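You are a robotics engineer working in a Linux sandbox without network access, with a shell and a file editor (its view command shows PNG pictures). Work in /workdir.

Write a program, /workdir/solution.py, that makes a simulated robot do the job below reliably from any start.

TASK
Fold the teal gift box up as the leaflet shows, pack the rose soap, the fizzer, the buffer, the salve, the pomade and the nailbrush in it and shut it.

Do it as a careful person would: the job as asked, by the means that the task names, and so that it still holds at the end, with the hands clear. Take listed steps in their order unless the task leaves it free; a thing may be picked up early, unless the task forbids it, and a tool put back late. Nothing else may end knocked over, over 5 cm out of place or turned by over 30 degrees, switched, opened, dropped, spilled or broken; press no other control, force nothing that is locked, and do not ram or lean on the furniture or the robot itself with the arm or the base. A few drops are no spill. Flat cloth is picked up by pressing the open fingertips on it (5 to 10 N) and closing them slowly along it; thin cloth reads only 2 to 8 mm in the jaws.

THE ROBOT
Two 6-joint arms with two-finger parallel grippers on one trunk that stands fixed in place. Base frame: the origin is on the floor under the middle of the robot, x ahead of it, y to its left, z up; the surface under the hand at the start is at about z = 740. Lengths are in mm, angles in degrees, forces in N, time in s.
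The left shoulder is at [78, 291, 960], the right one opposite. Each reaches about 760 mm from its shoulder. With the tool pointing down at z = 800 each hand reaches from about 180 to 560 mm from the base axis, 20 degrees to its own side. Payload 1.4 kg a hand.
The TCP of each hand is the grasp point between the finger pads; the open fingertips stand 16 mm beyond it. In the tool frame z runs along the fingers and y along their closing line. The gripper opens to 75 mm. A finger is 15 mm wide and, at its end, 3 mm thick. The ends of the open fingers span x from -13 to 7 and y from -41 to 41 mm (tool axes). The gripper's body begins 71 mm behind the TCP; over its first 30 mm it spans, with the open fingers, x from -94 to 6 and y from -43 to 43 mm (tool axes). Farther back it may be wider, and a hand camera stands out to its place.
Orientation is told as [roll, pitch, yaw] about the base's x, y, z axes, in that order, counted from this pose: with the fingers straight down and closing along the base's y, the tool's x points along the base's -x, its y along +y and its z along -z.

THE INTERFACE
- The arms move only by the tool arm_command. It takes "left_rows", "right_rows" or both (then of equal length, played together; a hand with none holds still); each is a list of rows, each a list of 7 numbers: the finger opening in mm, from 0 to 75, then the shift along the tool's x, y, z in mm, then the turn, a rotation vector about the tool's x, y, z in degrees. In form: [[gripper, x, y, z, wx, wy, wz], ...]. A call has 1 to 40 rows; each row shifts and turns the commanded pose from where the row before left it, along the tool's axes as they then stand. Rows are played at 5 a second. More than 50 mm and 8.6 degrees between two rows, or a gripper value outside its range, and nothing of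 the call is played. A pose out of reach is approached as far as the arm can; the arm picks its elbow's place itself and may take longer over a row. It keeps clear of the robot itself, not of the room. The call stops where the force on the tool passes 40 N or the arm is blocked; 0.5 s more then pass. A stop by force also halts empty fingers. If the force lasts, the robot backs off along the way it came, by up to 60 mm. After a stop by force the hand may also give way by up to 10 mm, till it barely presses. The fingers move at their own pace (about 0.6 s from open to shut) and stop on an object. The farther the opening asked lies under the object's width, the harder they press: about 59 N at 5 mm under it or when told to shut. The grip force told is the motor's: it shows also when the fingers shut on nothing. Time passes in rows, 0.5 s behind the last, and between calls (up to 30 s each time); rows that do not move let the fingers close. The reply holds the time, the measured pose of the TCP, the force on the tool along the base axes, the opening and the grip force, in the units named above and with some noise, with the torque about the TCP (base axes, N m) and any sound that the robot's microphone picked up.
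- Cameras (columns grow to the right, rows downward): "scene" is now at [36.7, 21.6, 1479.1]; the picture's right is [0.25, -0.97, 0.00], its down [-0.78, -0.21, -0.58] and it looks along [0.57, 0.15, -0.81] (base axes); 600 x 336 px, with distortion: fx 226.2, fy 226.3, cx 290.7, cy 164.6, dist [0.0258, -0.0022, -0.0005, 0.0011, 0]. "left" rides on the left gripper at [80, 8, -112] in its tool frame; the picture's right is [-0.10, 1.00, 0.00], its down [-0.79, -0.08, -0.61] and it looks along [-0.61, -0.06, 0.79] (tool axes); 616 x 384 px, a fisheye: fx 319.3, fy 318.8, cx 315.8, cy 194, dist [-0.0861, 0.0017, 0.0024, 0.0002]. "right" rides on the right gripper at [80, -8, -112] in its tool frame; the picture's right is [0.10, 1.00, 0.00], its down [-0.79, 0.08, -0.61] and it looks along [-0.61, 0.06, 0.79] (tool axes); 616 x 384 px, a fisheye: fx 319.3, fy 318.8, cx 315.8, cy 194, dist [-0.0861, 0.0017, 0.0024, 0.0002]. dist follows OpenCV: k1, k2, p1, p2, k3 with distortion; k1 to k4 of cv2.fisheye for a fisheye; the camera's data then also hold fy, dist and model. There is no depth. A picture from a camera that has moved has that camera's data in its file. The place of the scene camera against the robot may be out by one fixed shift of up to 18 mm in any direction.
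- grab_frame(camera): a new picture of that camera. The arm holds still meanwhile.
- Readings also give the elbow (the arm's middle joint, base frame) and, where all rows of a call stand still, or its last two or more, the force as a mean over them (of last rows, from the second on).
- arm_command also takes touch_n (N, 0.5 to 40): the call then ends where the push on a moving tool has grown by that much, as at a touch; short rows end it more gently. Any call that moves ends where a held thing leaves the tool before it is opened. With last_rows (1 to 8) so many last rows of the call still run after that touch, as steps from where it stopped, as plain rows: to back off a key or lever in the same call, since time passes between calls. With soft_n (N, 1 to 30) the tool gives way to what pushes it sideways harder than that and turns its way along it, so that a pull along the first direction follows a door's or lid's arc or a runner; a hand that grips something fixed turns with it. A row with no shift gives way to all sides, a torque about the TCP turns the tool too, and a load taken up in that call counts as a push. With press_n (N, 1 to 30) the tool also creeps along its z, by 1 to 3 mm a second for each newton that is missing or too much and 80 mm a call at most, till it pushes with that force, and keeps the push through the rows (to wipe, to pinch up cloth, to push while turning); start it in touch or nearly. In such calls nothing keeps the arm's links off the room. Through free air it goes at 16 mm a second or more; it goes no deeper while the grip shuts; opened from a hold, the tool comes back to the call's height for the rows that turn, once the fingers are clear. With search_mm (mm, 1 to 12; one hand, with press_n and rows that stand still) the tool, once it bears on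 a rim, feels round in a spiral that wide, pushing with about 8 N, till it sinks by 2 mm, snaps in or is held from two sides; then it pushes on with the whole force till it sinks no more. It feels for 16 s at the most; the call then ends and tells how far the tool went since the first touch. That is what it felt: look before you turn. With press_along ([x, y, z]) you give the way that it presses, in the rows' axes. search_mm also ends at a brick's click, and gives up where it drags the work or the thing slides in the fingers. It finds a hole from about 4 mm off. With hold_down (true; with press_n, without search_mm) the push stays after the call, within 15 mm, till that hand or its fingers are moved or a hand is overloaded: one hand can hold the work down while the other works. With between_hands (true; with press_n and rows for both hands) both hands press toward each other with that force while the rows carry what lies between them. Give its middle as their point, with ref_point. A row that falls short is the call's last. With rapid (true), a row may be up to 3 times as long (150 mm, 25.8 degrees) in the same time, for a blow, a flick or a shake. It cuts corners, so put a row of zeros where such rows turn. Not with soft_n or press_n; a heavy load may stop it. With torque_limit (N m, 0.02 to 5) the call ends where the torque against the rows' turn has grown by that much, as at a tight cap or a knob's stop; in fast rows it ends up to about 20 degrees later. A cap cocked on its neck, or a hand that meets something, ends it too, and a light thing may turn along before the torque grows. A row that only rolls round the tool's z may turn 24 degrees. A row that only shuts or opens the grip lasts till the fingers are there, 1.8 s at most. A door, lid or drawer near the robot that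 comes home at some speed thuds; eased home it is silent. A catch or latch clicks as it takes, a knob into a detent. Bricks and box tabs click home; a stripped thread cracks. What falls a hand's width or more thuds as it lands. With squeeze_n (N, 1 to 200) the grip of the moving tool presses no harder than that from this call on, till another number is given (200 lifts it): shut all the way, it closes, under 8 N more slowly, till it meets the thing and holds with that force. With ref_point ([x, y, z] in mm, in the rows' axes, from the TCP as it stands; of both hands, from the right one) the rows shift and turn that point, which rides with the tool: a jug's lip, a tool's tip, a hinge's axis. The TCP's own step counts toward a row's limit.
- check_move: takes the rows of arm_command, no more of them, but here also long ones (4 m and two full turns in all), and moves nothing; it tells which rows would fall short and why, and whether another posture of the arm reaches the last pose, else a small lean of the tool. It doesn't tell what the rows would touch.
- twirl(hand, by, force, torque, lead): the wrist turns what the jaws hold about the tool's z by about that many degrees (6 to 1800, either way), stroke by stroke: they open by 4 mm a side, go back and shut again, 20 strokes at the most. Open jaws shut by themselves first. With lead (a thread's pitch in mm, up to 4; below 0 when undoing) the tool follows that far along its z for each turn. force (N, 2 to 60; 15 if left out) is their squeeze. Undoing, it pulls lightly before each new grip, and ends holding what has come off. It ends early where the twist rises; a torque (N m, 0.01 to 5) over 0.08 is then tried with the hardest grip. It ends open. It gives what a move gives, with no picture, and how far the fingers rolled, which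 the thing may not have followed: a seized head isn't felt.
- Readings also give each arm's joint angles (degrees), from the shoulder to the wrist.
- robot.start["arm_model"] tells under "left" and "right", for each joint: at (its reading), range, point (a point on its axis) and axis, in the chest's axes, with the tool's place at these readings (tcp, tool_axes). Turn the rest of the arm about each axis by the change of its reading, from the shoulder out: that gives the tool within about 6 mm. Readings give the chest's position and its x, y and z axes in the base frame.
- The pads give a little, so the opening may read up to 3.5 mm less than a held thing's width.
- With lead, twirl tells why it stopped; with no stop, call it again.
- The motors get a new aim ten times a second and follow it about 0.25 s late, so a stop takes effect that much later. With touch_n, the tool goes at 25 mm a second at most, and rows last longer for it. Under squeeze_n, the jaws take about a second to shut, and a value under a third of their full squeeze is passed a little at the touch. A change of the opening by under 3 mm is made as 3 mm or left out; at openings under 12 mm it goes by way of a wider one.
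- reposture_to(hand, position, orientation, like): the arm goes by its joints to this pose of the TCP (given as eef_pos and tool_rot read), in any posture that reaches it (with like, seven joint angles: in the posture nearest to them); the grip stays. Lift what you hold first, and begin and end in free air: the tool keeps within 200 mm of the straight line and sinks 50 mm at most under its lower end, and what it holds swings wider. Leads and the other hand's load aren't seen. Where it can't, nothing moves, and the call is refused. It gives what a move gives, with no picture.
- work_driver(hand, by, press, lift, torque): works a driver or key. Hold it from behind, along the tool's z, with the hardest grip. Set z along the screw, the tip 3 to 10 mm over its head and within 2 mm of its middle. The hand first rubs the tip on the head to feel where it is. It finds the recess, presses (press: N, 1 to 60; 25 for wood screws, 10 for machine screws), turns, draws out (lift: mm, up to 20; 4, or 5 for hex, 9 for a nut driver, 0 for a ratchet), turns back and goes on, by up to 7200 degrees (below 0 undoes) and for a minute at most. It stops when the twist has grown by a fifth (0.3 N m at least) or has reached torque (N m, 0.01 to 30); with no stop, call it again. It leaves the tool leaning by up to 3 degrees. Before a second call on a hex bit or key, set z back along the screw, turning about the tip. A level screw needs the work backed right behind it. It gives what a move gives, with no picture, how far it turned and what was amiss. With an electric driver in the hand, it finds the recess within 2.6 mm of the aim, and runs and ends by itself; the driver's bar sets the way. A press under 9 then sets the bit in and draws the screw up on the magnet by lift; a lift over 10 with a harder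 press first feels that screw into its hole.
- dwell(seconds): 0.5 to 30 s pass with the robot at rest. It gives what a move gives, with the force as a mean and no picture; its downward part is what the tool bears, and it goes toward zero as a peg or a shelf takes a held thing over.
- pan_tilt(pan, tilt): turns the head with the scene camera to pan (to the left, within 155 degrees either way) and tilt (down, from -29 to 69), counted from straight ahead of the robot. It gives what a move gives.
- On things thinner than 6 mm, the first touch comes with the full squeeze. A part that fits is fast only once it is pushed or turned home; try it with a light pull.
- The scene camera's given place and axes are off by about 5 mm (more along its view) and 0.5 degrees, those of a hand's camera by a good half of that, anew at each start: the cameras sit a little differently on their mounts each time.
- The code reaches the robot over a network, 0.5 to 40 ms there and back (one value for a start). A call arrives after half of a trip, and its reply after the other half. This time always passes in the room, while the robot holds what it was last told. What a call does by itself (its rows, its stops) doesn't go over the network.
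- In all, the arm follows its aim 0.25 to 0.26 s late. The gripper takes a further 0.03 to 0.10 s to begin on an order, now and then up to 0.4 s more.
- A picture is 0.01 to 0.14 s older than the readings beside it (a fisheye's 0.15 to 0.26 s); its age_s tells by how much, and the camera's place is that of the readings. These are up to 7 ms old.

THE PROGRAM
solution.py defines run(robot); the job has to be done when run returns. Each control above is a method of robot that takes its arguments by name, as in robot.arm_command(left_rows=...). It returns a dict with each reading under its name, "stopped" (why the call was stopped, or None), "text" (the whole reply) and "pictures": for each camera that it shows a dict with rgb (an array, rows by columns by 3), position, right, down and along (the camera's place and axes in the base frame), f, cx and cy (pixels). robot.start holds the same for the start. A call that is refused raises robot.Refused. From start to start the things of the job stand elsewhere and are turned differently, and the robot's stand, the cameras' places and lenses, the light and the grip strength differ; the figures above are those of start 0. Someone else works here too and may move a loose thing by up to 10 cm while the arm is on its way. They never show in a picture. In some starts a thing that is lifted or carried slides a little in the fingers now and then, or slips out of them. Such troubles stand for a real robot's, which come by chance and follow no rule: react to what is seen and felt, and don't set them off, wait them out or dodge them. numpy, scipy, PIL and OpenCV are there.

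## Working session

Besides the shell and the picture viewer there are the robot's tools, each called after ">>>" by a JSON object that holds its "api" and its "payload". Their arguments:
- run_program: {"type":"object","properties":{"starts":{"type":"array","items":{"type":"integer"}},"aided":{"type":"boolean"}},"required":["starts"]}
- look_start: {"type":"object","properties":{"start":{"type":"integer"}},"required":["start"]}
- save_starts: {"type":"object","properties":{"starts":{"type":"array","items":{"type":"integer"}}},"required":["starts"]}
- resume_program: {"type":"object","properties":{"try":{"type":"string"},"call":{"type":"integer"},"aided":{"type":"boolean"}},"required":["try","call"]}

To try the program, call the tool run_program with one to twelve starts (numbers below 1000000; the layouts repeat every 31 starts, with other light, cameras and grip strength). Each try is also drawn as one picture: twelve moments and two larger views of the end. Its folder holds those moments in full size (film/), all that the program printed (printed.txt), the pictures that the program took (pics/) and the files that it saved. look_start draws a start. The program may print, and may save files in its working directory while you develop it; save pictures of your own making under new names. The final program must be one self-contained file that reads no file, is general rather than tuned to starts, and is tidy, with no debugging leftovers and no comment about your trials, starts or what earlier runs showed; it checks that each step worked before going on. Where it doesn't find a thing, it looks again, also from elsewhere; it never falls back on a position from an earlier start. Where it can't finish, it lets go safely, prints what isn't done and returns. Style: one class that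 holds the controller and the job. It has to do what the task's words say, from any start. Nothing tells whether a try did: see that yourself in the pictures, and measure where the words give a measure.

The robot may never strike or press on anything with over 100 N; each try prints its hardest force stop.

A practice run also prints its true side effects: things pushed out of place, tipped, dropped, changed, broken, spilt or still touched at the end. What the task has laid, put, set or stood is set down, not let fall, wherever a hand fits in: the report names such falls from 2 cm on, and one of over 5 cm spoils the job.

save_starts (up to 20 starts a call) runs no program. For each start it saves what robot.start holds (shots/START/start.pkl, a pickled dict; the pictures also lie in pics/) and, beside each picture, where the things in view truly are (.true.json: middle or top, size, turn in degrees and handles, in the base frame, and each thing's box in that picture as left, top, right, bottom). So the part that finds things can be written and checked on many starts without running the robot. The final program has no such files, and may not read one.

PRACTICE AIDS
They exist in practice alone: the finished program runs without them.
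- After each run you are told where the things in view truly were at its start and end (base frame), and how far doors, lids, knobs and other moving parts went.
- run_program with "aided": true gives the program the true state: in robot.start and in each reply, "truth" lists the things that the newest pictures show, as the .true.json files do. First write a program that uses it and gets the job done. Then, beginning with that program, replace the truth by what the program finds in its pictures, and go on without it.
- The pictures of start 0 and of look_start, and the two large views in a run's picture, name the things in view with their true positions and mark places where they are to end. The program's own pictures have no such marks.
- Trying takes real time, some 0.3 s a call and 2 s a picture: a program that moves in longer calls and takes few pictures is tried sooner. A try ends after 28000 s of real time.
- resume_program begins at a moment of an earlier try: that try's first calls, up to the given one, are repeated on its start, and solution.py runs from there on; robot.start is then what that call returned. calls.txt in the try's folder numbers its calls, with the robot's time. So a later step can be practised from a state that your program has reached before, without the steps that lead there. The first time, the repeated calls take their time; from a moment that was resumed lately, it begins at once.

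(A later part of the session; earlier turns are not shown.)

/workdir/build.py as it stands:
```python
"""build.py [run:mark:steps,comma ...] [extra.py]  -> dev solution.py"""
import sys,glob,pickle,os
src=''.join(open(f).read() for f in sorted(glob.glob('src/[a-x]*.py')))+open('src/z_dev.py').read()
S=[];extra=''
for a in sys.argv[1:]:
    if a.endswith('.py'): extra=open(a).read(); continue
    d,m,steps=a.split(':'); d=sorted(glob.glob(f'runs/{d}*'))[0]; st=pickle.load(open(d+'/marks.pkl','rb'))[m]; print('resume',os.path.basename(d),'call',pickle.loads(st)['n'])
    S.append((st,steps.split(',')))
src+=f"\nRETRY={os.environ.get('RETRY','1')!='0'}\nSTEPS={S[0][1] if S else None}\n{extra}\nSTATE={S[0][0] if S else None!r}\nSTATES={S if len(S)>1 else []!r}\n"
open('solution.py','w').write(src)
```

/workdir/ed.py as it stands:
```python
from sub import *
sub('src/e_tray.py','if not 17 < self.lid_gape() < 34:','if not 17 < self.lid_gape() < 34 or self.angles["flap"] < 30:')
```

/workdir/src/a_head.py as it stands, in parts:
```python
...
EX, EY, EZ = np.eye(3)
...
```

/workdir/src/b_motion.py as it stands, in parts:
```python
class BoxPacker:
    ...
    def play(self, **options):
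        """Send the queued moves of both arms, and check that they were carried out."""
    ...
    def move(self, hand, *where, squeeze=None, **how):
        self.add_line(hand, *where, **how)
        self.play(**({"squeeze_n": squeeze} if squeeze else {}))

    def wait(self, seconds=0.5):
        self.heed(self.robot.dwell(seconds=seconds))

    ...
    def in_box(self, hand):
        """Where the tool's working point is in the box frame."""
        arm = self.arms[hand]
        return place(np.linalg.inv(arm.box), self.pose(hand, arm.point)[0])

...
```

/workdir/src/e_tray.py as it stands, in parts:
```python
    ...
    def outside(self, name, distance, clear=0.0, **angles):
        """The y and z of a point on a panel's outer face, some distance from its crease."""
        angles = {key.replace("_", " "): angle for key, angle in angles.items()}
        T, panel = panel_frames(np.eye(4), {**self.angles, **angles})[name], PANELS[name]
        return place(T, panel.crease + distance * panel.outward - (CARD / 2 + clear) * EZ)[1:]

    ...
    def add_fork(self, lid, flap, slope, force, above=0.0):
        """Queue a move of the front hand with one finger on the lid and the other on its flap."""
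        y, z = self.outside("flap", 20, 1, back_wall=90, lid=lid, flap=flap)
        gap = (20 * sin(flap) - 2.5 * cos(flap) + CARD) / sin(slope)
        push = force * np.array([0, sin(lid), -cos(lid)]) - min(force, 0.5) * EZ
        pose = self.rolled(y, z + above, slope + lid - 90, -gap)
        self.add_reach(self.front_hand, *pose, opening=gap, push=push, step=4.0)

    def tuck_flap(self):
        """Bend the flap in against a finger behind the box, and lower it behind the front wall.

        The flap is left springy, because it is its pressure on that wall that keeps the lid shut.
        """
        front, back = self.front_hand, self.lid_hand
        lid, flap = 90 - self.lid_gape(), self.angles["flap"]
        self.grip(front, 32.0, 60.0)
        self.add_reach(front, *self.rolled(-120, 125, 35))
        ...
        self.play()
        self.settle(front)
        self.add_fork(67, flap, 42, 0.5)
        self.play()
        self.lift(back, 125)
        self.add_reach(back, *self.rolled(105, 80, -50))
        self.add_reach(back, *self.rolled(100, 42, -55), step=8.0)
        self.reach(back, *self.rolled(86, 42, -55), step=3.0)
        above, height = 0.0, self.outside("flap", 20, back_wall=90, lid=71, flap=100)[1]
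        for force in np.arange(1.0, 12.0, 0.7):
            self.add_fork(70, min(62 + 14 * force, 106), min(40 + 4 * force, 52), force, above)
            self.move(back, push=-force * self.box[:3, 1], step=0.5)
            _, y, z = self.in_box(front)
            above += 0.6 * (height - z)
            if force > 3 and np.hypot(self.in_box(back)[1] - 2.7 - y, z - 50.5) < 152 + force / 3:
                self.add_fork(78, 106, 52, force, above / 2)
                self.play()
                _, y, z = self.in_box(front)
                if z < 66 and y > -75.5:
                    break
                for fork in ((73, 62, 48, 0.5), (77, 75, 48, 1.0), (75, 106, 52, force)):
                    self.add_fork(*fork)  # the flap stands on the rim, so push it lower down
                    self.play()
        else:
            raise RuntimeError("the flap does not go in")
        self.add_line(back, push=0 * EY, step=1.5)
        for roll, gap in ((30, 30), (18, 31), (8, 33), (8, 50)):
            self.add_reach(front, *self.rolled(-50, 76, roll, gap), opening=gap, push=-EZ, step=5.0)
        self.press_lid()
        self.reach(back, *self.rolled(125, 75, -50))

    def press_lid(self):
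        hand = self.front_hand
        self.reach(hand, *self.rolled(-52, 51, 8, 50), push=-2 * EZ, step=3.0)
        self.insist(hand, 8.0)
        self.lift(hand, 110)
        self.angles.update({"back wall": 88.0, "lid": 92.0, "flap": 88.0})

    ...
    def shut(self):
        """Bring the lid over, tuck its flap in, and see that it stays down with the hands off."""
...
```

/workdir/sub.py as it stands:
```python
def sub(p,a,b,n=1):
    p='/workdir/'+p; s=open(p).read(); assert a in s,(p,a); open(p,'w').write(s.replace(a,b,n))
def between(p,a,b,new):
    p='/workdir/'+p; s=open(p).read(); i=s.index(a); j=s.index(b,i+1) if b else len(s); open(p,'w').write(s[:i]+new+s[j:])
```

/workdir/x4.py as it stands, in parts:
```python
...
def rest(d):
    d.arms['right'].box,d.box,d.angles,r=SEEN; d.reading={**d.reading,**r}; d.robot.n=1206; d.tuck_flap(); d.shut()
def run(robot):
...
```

>>> {"api": "resume_program", "payload": {"try": "101_start312", "call": 1221, "aided": true}}

```text
start 312: the program ran to its end; ended at 2364 s after 40 calls; force stops 0; side effects: gift lid is still touched; gift flap is still touched; picture: runs/107_start312/film.png
truly, at the start (base frame, mm): teal gift box middle [447.0, -156.0, 741.0], turned 22.0 degrees; rose soap middle [428.0, -426.0, 750.0], turned 95.0 degrees; teal gift box inside top [446.0, -154.0, 743.0], turned 22.0 degrees; fizzer middle [527.0, -429.0, 750.0], turned -99.0 degrees; buffer middle [571.0, 340.0, 750.0], turned 3.0 degrees; salve middle [697.0, -213.0, 749.0], turned -26.0 degrees; pomade middle [540.0, 148.0, 749.0], turned -155.0 degrees; nailbrush middle [330.0, 322.0, 750.0], turned -87.0 degrees; teal gift box left side middle [334.0, -200.0, 741.0], turned to 0.0 degrees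 (shut 90.0, open 0.0); teal gift box left front ear middle [373.0, -300.0, 741.0], turned to -0.0 degrees (shut 90.0, open 0.0); teal gift box left back ear middle [295.0, -102.0, 741.0], turned to 0.0 degrees (shut 90.0, open 0.0); teal gift box front wall middle [486.0, -255.0, 741.0], turned to -0.0 degrees (shut 90.0, open 0.0); teal gift box back wall middle [407.0, -57.0, 741.0], turned to -0.0 degrees (shut 90.0, open 0.0); teal gift box wall top middle [496.0, -281.0, 741.0], turned to -0.0 degrees (shut 90.0, open 0.0); teal gift box inner wall middle [506.0, -306.0, 741.0], turned to -0.0 degrees (shut 90.0, open 0.0); teal gift box left lid wing middle [266.0, -1.0, 741.0], turned to 0.0 degrees (shut 90.0, open 0.0)
truly, at the end (base frame, mm): teal gift box middle [391.0, -97.0, 741.0], turned 1.0 degrees; rose soap middle [387.0, -127.0, 753.0], turned -90.0 degrees; teal gift box inside top [391.0, -95.0, 743.0], turned 1.0 degrees; fizzer middle [444.0, -132.0, 753.0], turned 1.0 degrees; buffer middle [444.0, -65.0, 753.0], turned -90.0 degrees; salve middle [333.0, -138.0, 752.0], turned -54.0 degrees; pomade middle [388.0, -63.0, 752.0], turned 118.0 degrees; nailbrush middle [333.0, -67.0, 753.0], turned 91.0 degrees; teal gift box lid flap middle [391.0, -128.0, 858.0], turned to 147.5 degrees (shut 90.0, open 0.0); teal gift box lid middle [390.0, -73.0, 833.0], turned to 63.0 degrees (shut 90.0, open 0.0); teal gift box back wall middle [389.0, -12.0, 766.0], turned to 82.6 degrees (shut 90.0, open 0.0); teal gift box left back ear middle [320.0, -20.0, 766.0], turned to 89.0 degrees (shut 90.0, open 0.0); teal gift box wall top middle [392.0, -176.0, 791.0], turned to 84.4 degrees (shut 90.0, open 0.0); teal gift box left lid wing middle [299.0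, -88.0, 820.0], turned to 90.5 degrees (shut 90.0, open 0.0); teal gift box right lid wing middle [481.0, -84.0, 820.0], turned to 93.0 degrees (shut 90.0, open 0.0); teal gift box inner wall middle [392.0, -172.0, 767.0], turned to 94.7 degrees (shut 90.0, open 0.0)
truly, parts that move: teal gift box left side turns from 90 (shut) to 0 (open) degrees: 0 at the start, 0 to 89.2 on the way, 89.2 at the end; teal gift box left front ear turns from 90 (shut) to 0 (open) degrees: -0 at the start, -0 to 90 on the way, 89.6 at the end; teal gift box left back ear turns from 90 (shut) to 0 (open) degrees: 0 at the start, 0 to 89 on the way, 89 at the end; teal gift box front wall turns from 90 (shut) to 0 (open) degrees: -0 at the start, -0 to 90.5 on the way, 89.4 at the end; teal gift box back wall turns from 90 (shut) to 0 (open) degrees: -0 at the start, -0 to 90.5 on the way, 82.6 at the end; teal gift box wall top turns from 90 (shut) to 0 (open) degrees: -0 at the start, -0 to 88.7 on the way, 84.4 at the end; teal gift box inner wall turns from 90 (shut) to 0 (open) degrees: -0 at the start, -0 to 94.7 on the way, 94.7 at the end; teal gift box left lid wing turns from 90 (shut) to 0 (open) degrees: 0 at the start, 0 to 91.4 on the way, 90.5 at the end
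["FAILED in rest 1261 RuntimeError('the flap does not go in')"]
```

```bash
cd /workdir && awk '/ 1221 /,0' runs/107_start312/trace.txt | sed -E 's/tuck_flap//; s/ l at .* f0 / l /' | grep -vE " l $" | cut -c1-130 | head -44
```

```text
 . 1221  r at 0 -69 81 e 0 1 18 F 2 10 -9 g28/29 f1 
 . 1222  r at 0 -81 82 e 0 -0 -1 F -0 0 -1 g25/26 f0 box=395,-73,y0,t0 flap=56 back wall=90 rim=89 inner wall=90 front wall=89 lid
 . 1223  r at 0 -84 65 e 0 -5 -3 F 0 2 -0 g29/29 f1 lid=81
 . 1224  r at -1 -79 64 e -0 -11 -6 F 0 10 -4 g30/29 f2 flap=62
 . 1225  l flap=75 back wall=88 lid=78
 . 1225  r at 0 -74 78 e 0 -8 -6 F -0 7 -1 g30/29 f3 
 . 1226  l flap=78
 . 1226  r at 0 -73 81 e 0 -7 -5 F -0 8 -1 g30/29 f2 
 . 1227  r at -0 -72 77 e -0 -3 13 F 2 12 -7 g30/29 f1 flap=74 back wall=86 lid=80
 . 1228  r at 1 -83 82 e 1 -2 -1 F 0 1 -1 g27/26 f0 box=395,-76,y0,t0 flap=59 back wall=90 lid=76
 . 1229  r at 0 -86 65 e 1 -7 -4 F 0 3 -0 g30/29 f1 lid=82
 . 1230  r at 0 -79 65 e 0 -11 -6 F 0 12 -5 g30/29 f3 box=396,-72,y-1,t0 flap=64
 . 1231  l flap=76 lid=77
 . 1231  r at 0 -76 78 e 0 -9 -8 F -0 9 -1 g30/29 f4 
 . 1232  r at 0 -79 66 e 0 -9 1 F 1 12 -4 g30/29 f3 flap=67 rim=87 inner wall=92 lid=82
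 . 1233  r at 1 -84 81 e 1 -3 -2 F 0 1 -0 g26/26 f1 box=396,-77,y-1,t0 flap=62 lid=76
 . 1234  r at 1 -87 64 e 1 -8 -5 F 0 3 0 g29/29 f1 lid=81
 . 1235  r at 1 -80 64 e 1 -11 -6 F -0 12 -4 g30/29 f3 box=397,-73,y-1,t0 flap=66
 . 1236  l flap=80 lid=76
 . 1236  r at 1 -75 80 e 1 -9 -8 F -0 9 -2 g30/29 f3 
 . 1237  r at 1 -73 76 e 1 -4 11 F 2 13 -7 g30/29 f2 flap=74 back wall=86 lid=80
 . 1238  r at 0 -85 80 e 0 -5 -3 F -0 1 -0 g27/26 f2 box=395,-79,y0,t0 flap=64 back wall=90 lid=76
 . 1239  r at 0 -88 63 e 0 -9 -5 F 0 3 -0 g30/29 f1 flap=63 lid=82
 . 1240  r at 0 -81 64 e 0 -13 -6 F 0 13 -5 g30/29 f4 box=396,-74,y-1,t0 flap=66 rim=86
 . 1241  l flap=82 inner wall=94 lid=75
 . 1241  r at 1 -76 81 e 1 -10 -8 F -0 10 -2 g30/29 f3 
 . 1242  r at 1 -74 78 e 1 -4 13 F 2 14 -8 g30/29 f2 flap=79 back wall=86 lid=79
 . 1243  r at 1 -86 80 e 1 -5 -2 F -0 1 -0 g26/26 f1 box=395,-82,y-1,t0 flap=74 lid=77
 . 1244  r at 1 -89 68 e 1 -10 -1 F 1 4 -2 g29/29 f1 flap=68 back wall=88 lid=82
 . 1245  r at 1 -80 68 e 1 -11 -2 F 0 14 -6 g30/29 f4 box=396,-73,y-1,t0 flap=75 back wall=90 lid=78
 . 1246  l flap=113 lid=73
 . 1246  r at 2 -68 80 e 2 -2 -9 F -1 8 2 g30/29 f3 
 . 1247  r at -1 -44 76 e -1 25 10 F -0 2 -0 g29/29 f2 box=394,-80,y-1,t0 flap=146 lid=64
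 . 1248  r at -0 -71 87 e -0 10 4 F 0 -2 -2 g25/26 f4 box=395,-110,y-2,t0 flap=154 back wall=88
 . 1249  r at -1 -75 72 e -1 4 4 F 0 0 -2 g30/29 f3 flap=148 lid=73 back wall=85
 . 1250  r at -2 -43 76 e -2 25 6 F -0 3 -1 g29/29 f2 box=393,-90,y-1,t0 flap=150 lid=68
 . 1251  l flap=146 lid=57 back wall=82
 . 1251  r at -2 -32 95 e -2 34 6 F -1 -0 -0 g29/29 f2 
 . 1252  r at -2 -34 80 e -2 35 19 F -0 -0 -2 g30/29 f3 flap=144 lid=64
L . 1254  r at -3 -71 88 e -3 10 5 F 0 -2 -1 g25/26 f3 box=392,-122,y-2,t0 flap=159 lid=63 back wall=85
 . 1255  r at -3 -75 74 e -3 4 5 F 1 1 -2 g30/29 f2 flap=154 lid=70
 . 1256  r at -5 -39 79 e -5 30 8 F -0 2 -2 g29/29 f1 box=391,-93,y1,t0 flap=149 lid=65 back wall=83
 . 1257  l flap=147 lid=60 back wall=81
 . 1257  r at -5 -31 90 e -5 35 9 F -0 1 -2 g29/29 f1 
```

```bash
cd /workdir && cat > /tmp/e.py <<'E'
from sub import sub
sub('src/e_tray.py','''                for fork in ((73, 62, 48, 0.5), (77, 75, 48, 1.0), (75, 106, 52, force)):
                    self.add_fork(*fork)  # the flap stands on the rim, so push it lower down
                    self.play()
''','')
s=open('src/e_tray.py').read()
old=s[s.index('    def tuck_flap'):s.index('    def press_lid')]
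open('/tmp/old_tuck.py','w').write(old)
sub('src/e_tray.py','''        above, height = 0.0, self.outside("flap", 20, back_wall=90, lid=71, flap=100)[1]
        for force in np.arange(1.0, 12.0, 0.7):
            self.add_fork(70, min(62''','''        above, height = 0.0, self.outside("flap", 20, back_wall=90, lid=67, flap=100)[1]
        for force in np.minimum(np.arange(1.0, 10.0, 0.7), 7.3):
            self.add_fork(67, min(62''')
E
PYTHONPATH=. python3 /tmp/e.py
python3 - <<'E'
s=open('/workdir/src/e_tray.py').read()
new=s[s.index('        above, height = 0.0'):s.index('    def press_lid')]
old=open('/tmp/old_tuck.py').read().replace("                _, y, z = self.in_box(front)\n                if z < 66","                return\n                if z < 66").replace('def tuck_flap','def old')
x=open('/workdir/x4.py').read()
x=x.replace("d.tuck_flap(); d.shut()","X.old(d); X.tuck(d); d.shut()")+'class X:\n'+old+'''    def tuck(self):
        front,back='right','left'
        self.add_fork(73,55,48,0.5); self.move(back,push=0*EY,step=1.5)
        self.add_fork(67,50,42,0,18); self.play(); self.wait(2)
        self.add_fork(67,50,42,.5); self.play()
'''+new
open('/workdir/x5.py','w').write(x)
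E
python3 build.py 101_start312:1204:rest x5.py
```

```text
resume 101_start312 call 1204
```

>>> {"api": "resume_program", "payload": {"try": "101_start312", "call": 1221, "aided": true}}

```text
start 312: the program ran to its end; ended at 2350 s after 22 calls; force stops 0; side effects: none; picture: runs/108_start312/film.png
truly, at the start (base frame, mm): teal gift box middle [447.0, -156.0, 741.0], turned 22.0 degrees; rose soap middle [428.0, -426.0, 750.0], turned 95.0 degrees; teal gift box inside top [446.0, -154.0, 743.0], turned 22.0 degrees; fizzer middle [527.0, -429.0, 750.0], turned -99.0 degrees; buffer middle [571.0, 340.0, 750.0], turned 3.0 degrees; salve middle [697.0, -213.0, 749.0], turned -26.0 degrees; pomade middle [540.0, 148.0, 749.0], turned -155.0 degrees; nailbrush middle [330.0, 322.0, 750.0], turned -87.0 degrees; teal gift box left side middle [334.0, -200.0, 741.0], turned to 0.0 degrees (shut 90.0, open 0.0); teal gift box left front ear middle [373.0, -300.0, 741.0], turned to -0.0 degrees (shut 90.0, open 0.0); teal gift box left back ear middle [295.0, -102.0, 741.0], turned to 0.0 degrees (shut 90.0, open 0.0); teal gift box front wall middle [486.0, -255.0, 741.0], turned to -0.0 degrees (shut 90.0, open 0.0); teal gift box back wall middle [407.0, -57.0, 741.0], turned to -0.0 degrees (shut 90.0, open 0.0); teal gift box wall top middle [496.0, -281.0, 741.0], turned to -0.0 degrees (shut 90.0, open 0.0); teal gift box inner wall middle [506.0, -306.0, 741.0], turned to -0.0 degrees (shut 90.0, open 0.0); teal gift box left lid wing middle [266.0, -1.0, 741.0], turned to 0.0 degrees (shut 90.0, open 0.0)
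truly, at the end (base frame, mm): teal gift box middle [395.0, -71.0, 741.0], turned 0.0 degrees; teal gift box inside top [395.0, -69.0, 743.0], turned 0.0 degrees; teal gift box wall top middle [394.0, -150.0, 791.0], turned to 88.6 degrees (shut 90.0, open 0.0); teal gift box front wall middle [394.0, -153.0, 766.0], turned to 89.4 degrees (shut 90.0, open 0.0); teal gift box inner wall middle [394.0, -146.0, 767.0], turned to 90.5 degrees (shut 90.0, open 0.0); teal gift box lid flap middle [394.0, -141.0, 766.0], turned to 85.7 degrees (shut 90.0, open 0.0)
truly, parts that move: teal gift box left side turns from 90 (shut) to 0 (open) degrees: 0 at the start, 0 to 89.5 on the way, 89.5 at the end; teal gift box left front ear turns from 90 (shut) to 0 (open) degrees: -0 at the start, -0 to 89.6 on the way, 89.6 at the end; teal gift box left back ear turns from 90 (shut) to 0 (open) degrees: 0 at the start, 0 to 89.5 on the way, 89.5 at the end; teal gift box front wall turns from 90 (shut) to 0 (open) degrees: -0 at the start, -0 to 89.4 on the way, 89.4 at the end; teal gift box back wall turns from 90 (shut) to 0 (open) degrees: -0 at the start, -0 to 87.6 on the way, 87.5 at the end; teal gift box wall top turns from 90 (shut) to 0 (open) degrees: -0 at the start, -0 to 88.7 on the way, 88.6 at the end; teal gift box inner wall turns from 90 (shut) to 0 (open) degrees: -0 at the start, -0 to 90.5 on the way, 90.5 at the end; teal gift box left lid wing turns from 90 (shut) to 0 (open) degrees: 0 at the start, 0 to 91.4 on the way, 90.9 at the end
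['DONE']
```

```bash
cd /workdir && awk '/ 1222 /,0' $(ls -d runs/*_start312 | tail -1)/trace.txt | sed -E 's/tuck//; s/ l at .* f0 / l /' | grep -vE " l $" | cut -c1-130 | head -40
```

```text
 . 1222  l box=395,-70,y0,t0 flap=54 back wall=87 rim=89 inner wall=90 front wall=89 lid=77 near front ear=90 near wing=91 near wa
 . 1222  r at 1 -80 84 e 1 2 -1 F -0 -1 0 g24/24 f0 
 . 1223  r at 2 -77 122 e 2 1 1 F -0 -1 0 g24/25 f0 flap=52 lid=63
 . 1225  r at 0 -83 103 e 0 -5 -0 F -0 3 -4 g24/25 f0 back wall=85 lid=72
 . 1226  l flap=61 lid=74
 . 1226  r at 0 -76 93 e 0 -3 -3 F -0 3 -2 g31/31 f1 
 . 1227  l flap=68
 . 1227  r at 1 -75 88 e 1 -4 -5 F 0 3 -1 g31/31 f1 
 . 1228  l flap=75
 . 1228  r at 0 -72 88 e 0 -4 -5 F 0 3 0 g31/30 f1 
 . 1229  l flap=80
 . 1229  r at 0 -70 88 e 0 -6 -6 F 0 4 0 g28/29 f1 
 . 1230  r at 0 -69 90 e 0 -5 -6 F 0 4 1 g28/29 f1 
 . 1231  l flap=83
 . 1231  r at 0 -68 92 e 0 -4 -5 F 0 4 1 g28/29 f1 
 . 1232  l flap=86
 . 1232  r at 0 -67 92 e 0 -3 -4 F 0 5 0 g28/29 f1 
 . 1233  l flap=92 lid=72
 . 1233  r at 0 -66 92 e 0 -2 -3 F 0 5 -1 g29/29 f2 
 . 1234  r at 0 -69 61 e 1 0 -3 F 0 5 0 g29/29 f1 flap=100 back wall=86 lid=82
 . 1235 press_lid l flap=86 lid=94
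 . 1235 press_lid r at 1 -52 50 e 1 1 -1 F 0 0 -2 g50/50 f0 
 . 1236 press_lid r at 1 -53 108 e 1 -1 -2 F 0 -1 3 g50/50 f0 
 . 1239 shut r at 1 -53 108 e 1 -1 -2 F -0 -1 2 g50/50 f0 
 look 1242 r q0.97 lid~96(94) far wall=90 near back ear=90
== end 1243
mishaps []
last {'box': array([395., -70.,   0.,   0.]), 'flap': 86, 'back wall': 86, 'rim': 89, 'inner wall': 90, 'front wall': 89, 'lid': 9
```

```bash
cd /workdir
python3 build.py && for s in 9 28; do (N=400 W=9 python3 mock.py $s > /tmp/m$s) & done; wait; for s in 9 28; do grep -hE "FAIL|calls|tuck_flap" /tmp/m$s | cut -c1-300; done; rm -rf bak_101; cp -r src bak_108; df -h /workdir | tail -1
```

```text
c697 {right box: (-4, 27, flap)} [tuck_flap:1693, shut:1723]
c698 {right box: (-6, 17, flap)} [press_lid:1707, tuck_flap:1702]
slide_blank 6/q6, fold:far wall 2/q6, fold:near wall 3/q4, fold:near wing 4/q6, fold:far wing 9/q6, raise_back_wall 8/q4, bring_lid_over 8/q4, calls 703 time 1375 warnings 24
c659 {left box: (-4, 26, flap)} [tuck_flap:1693, shut:1723]
c660 {left box: (-6, 16, flap)} [press_lid:1707, tuck_flap:1702]
slide_blank 6/q6, fold:far wall 1/q6, fold:near wall 2/q4, fold:near wing 3/q6, fold:far wing 8/q6, calls 665 time 1310 warnings 26
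/dev/vda        252G   12G   71G  14% /
```

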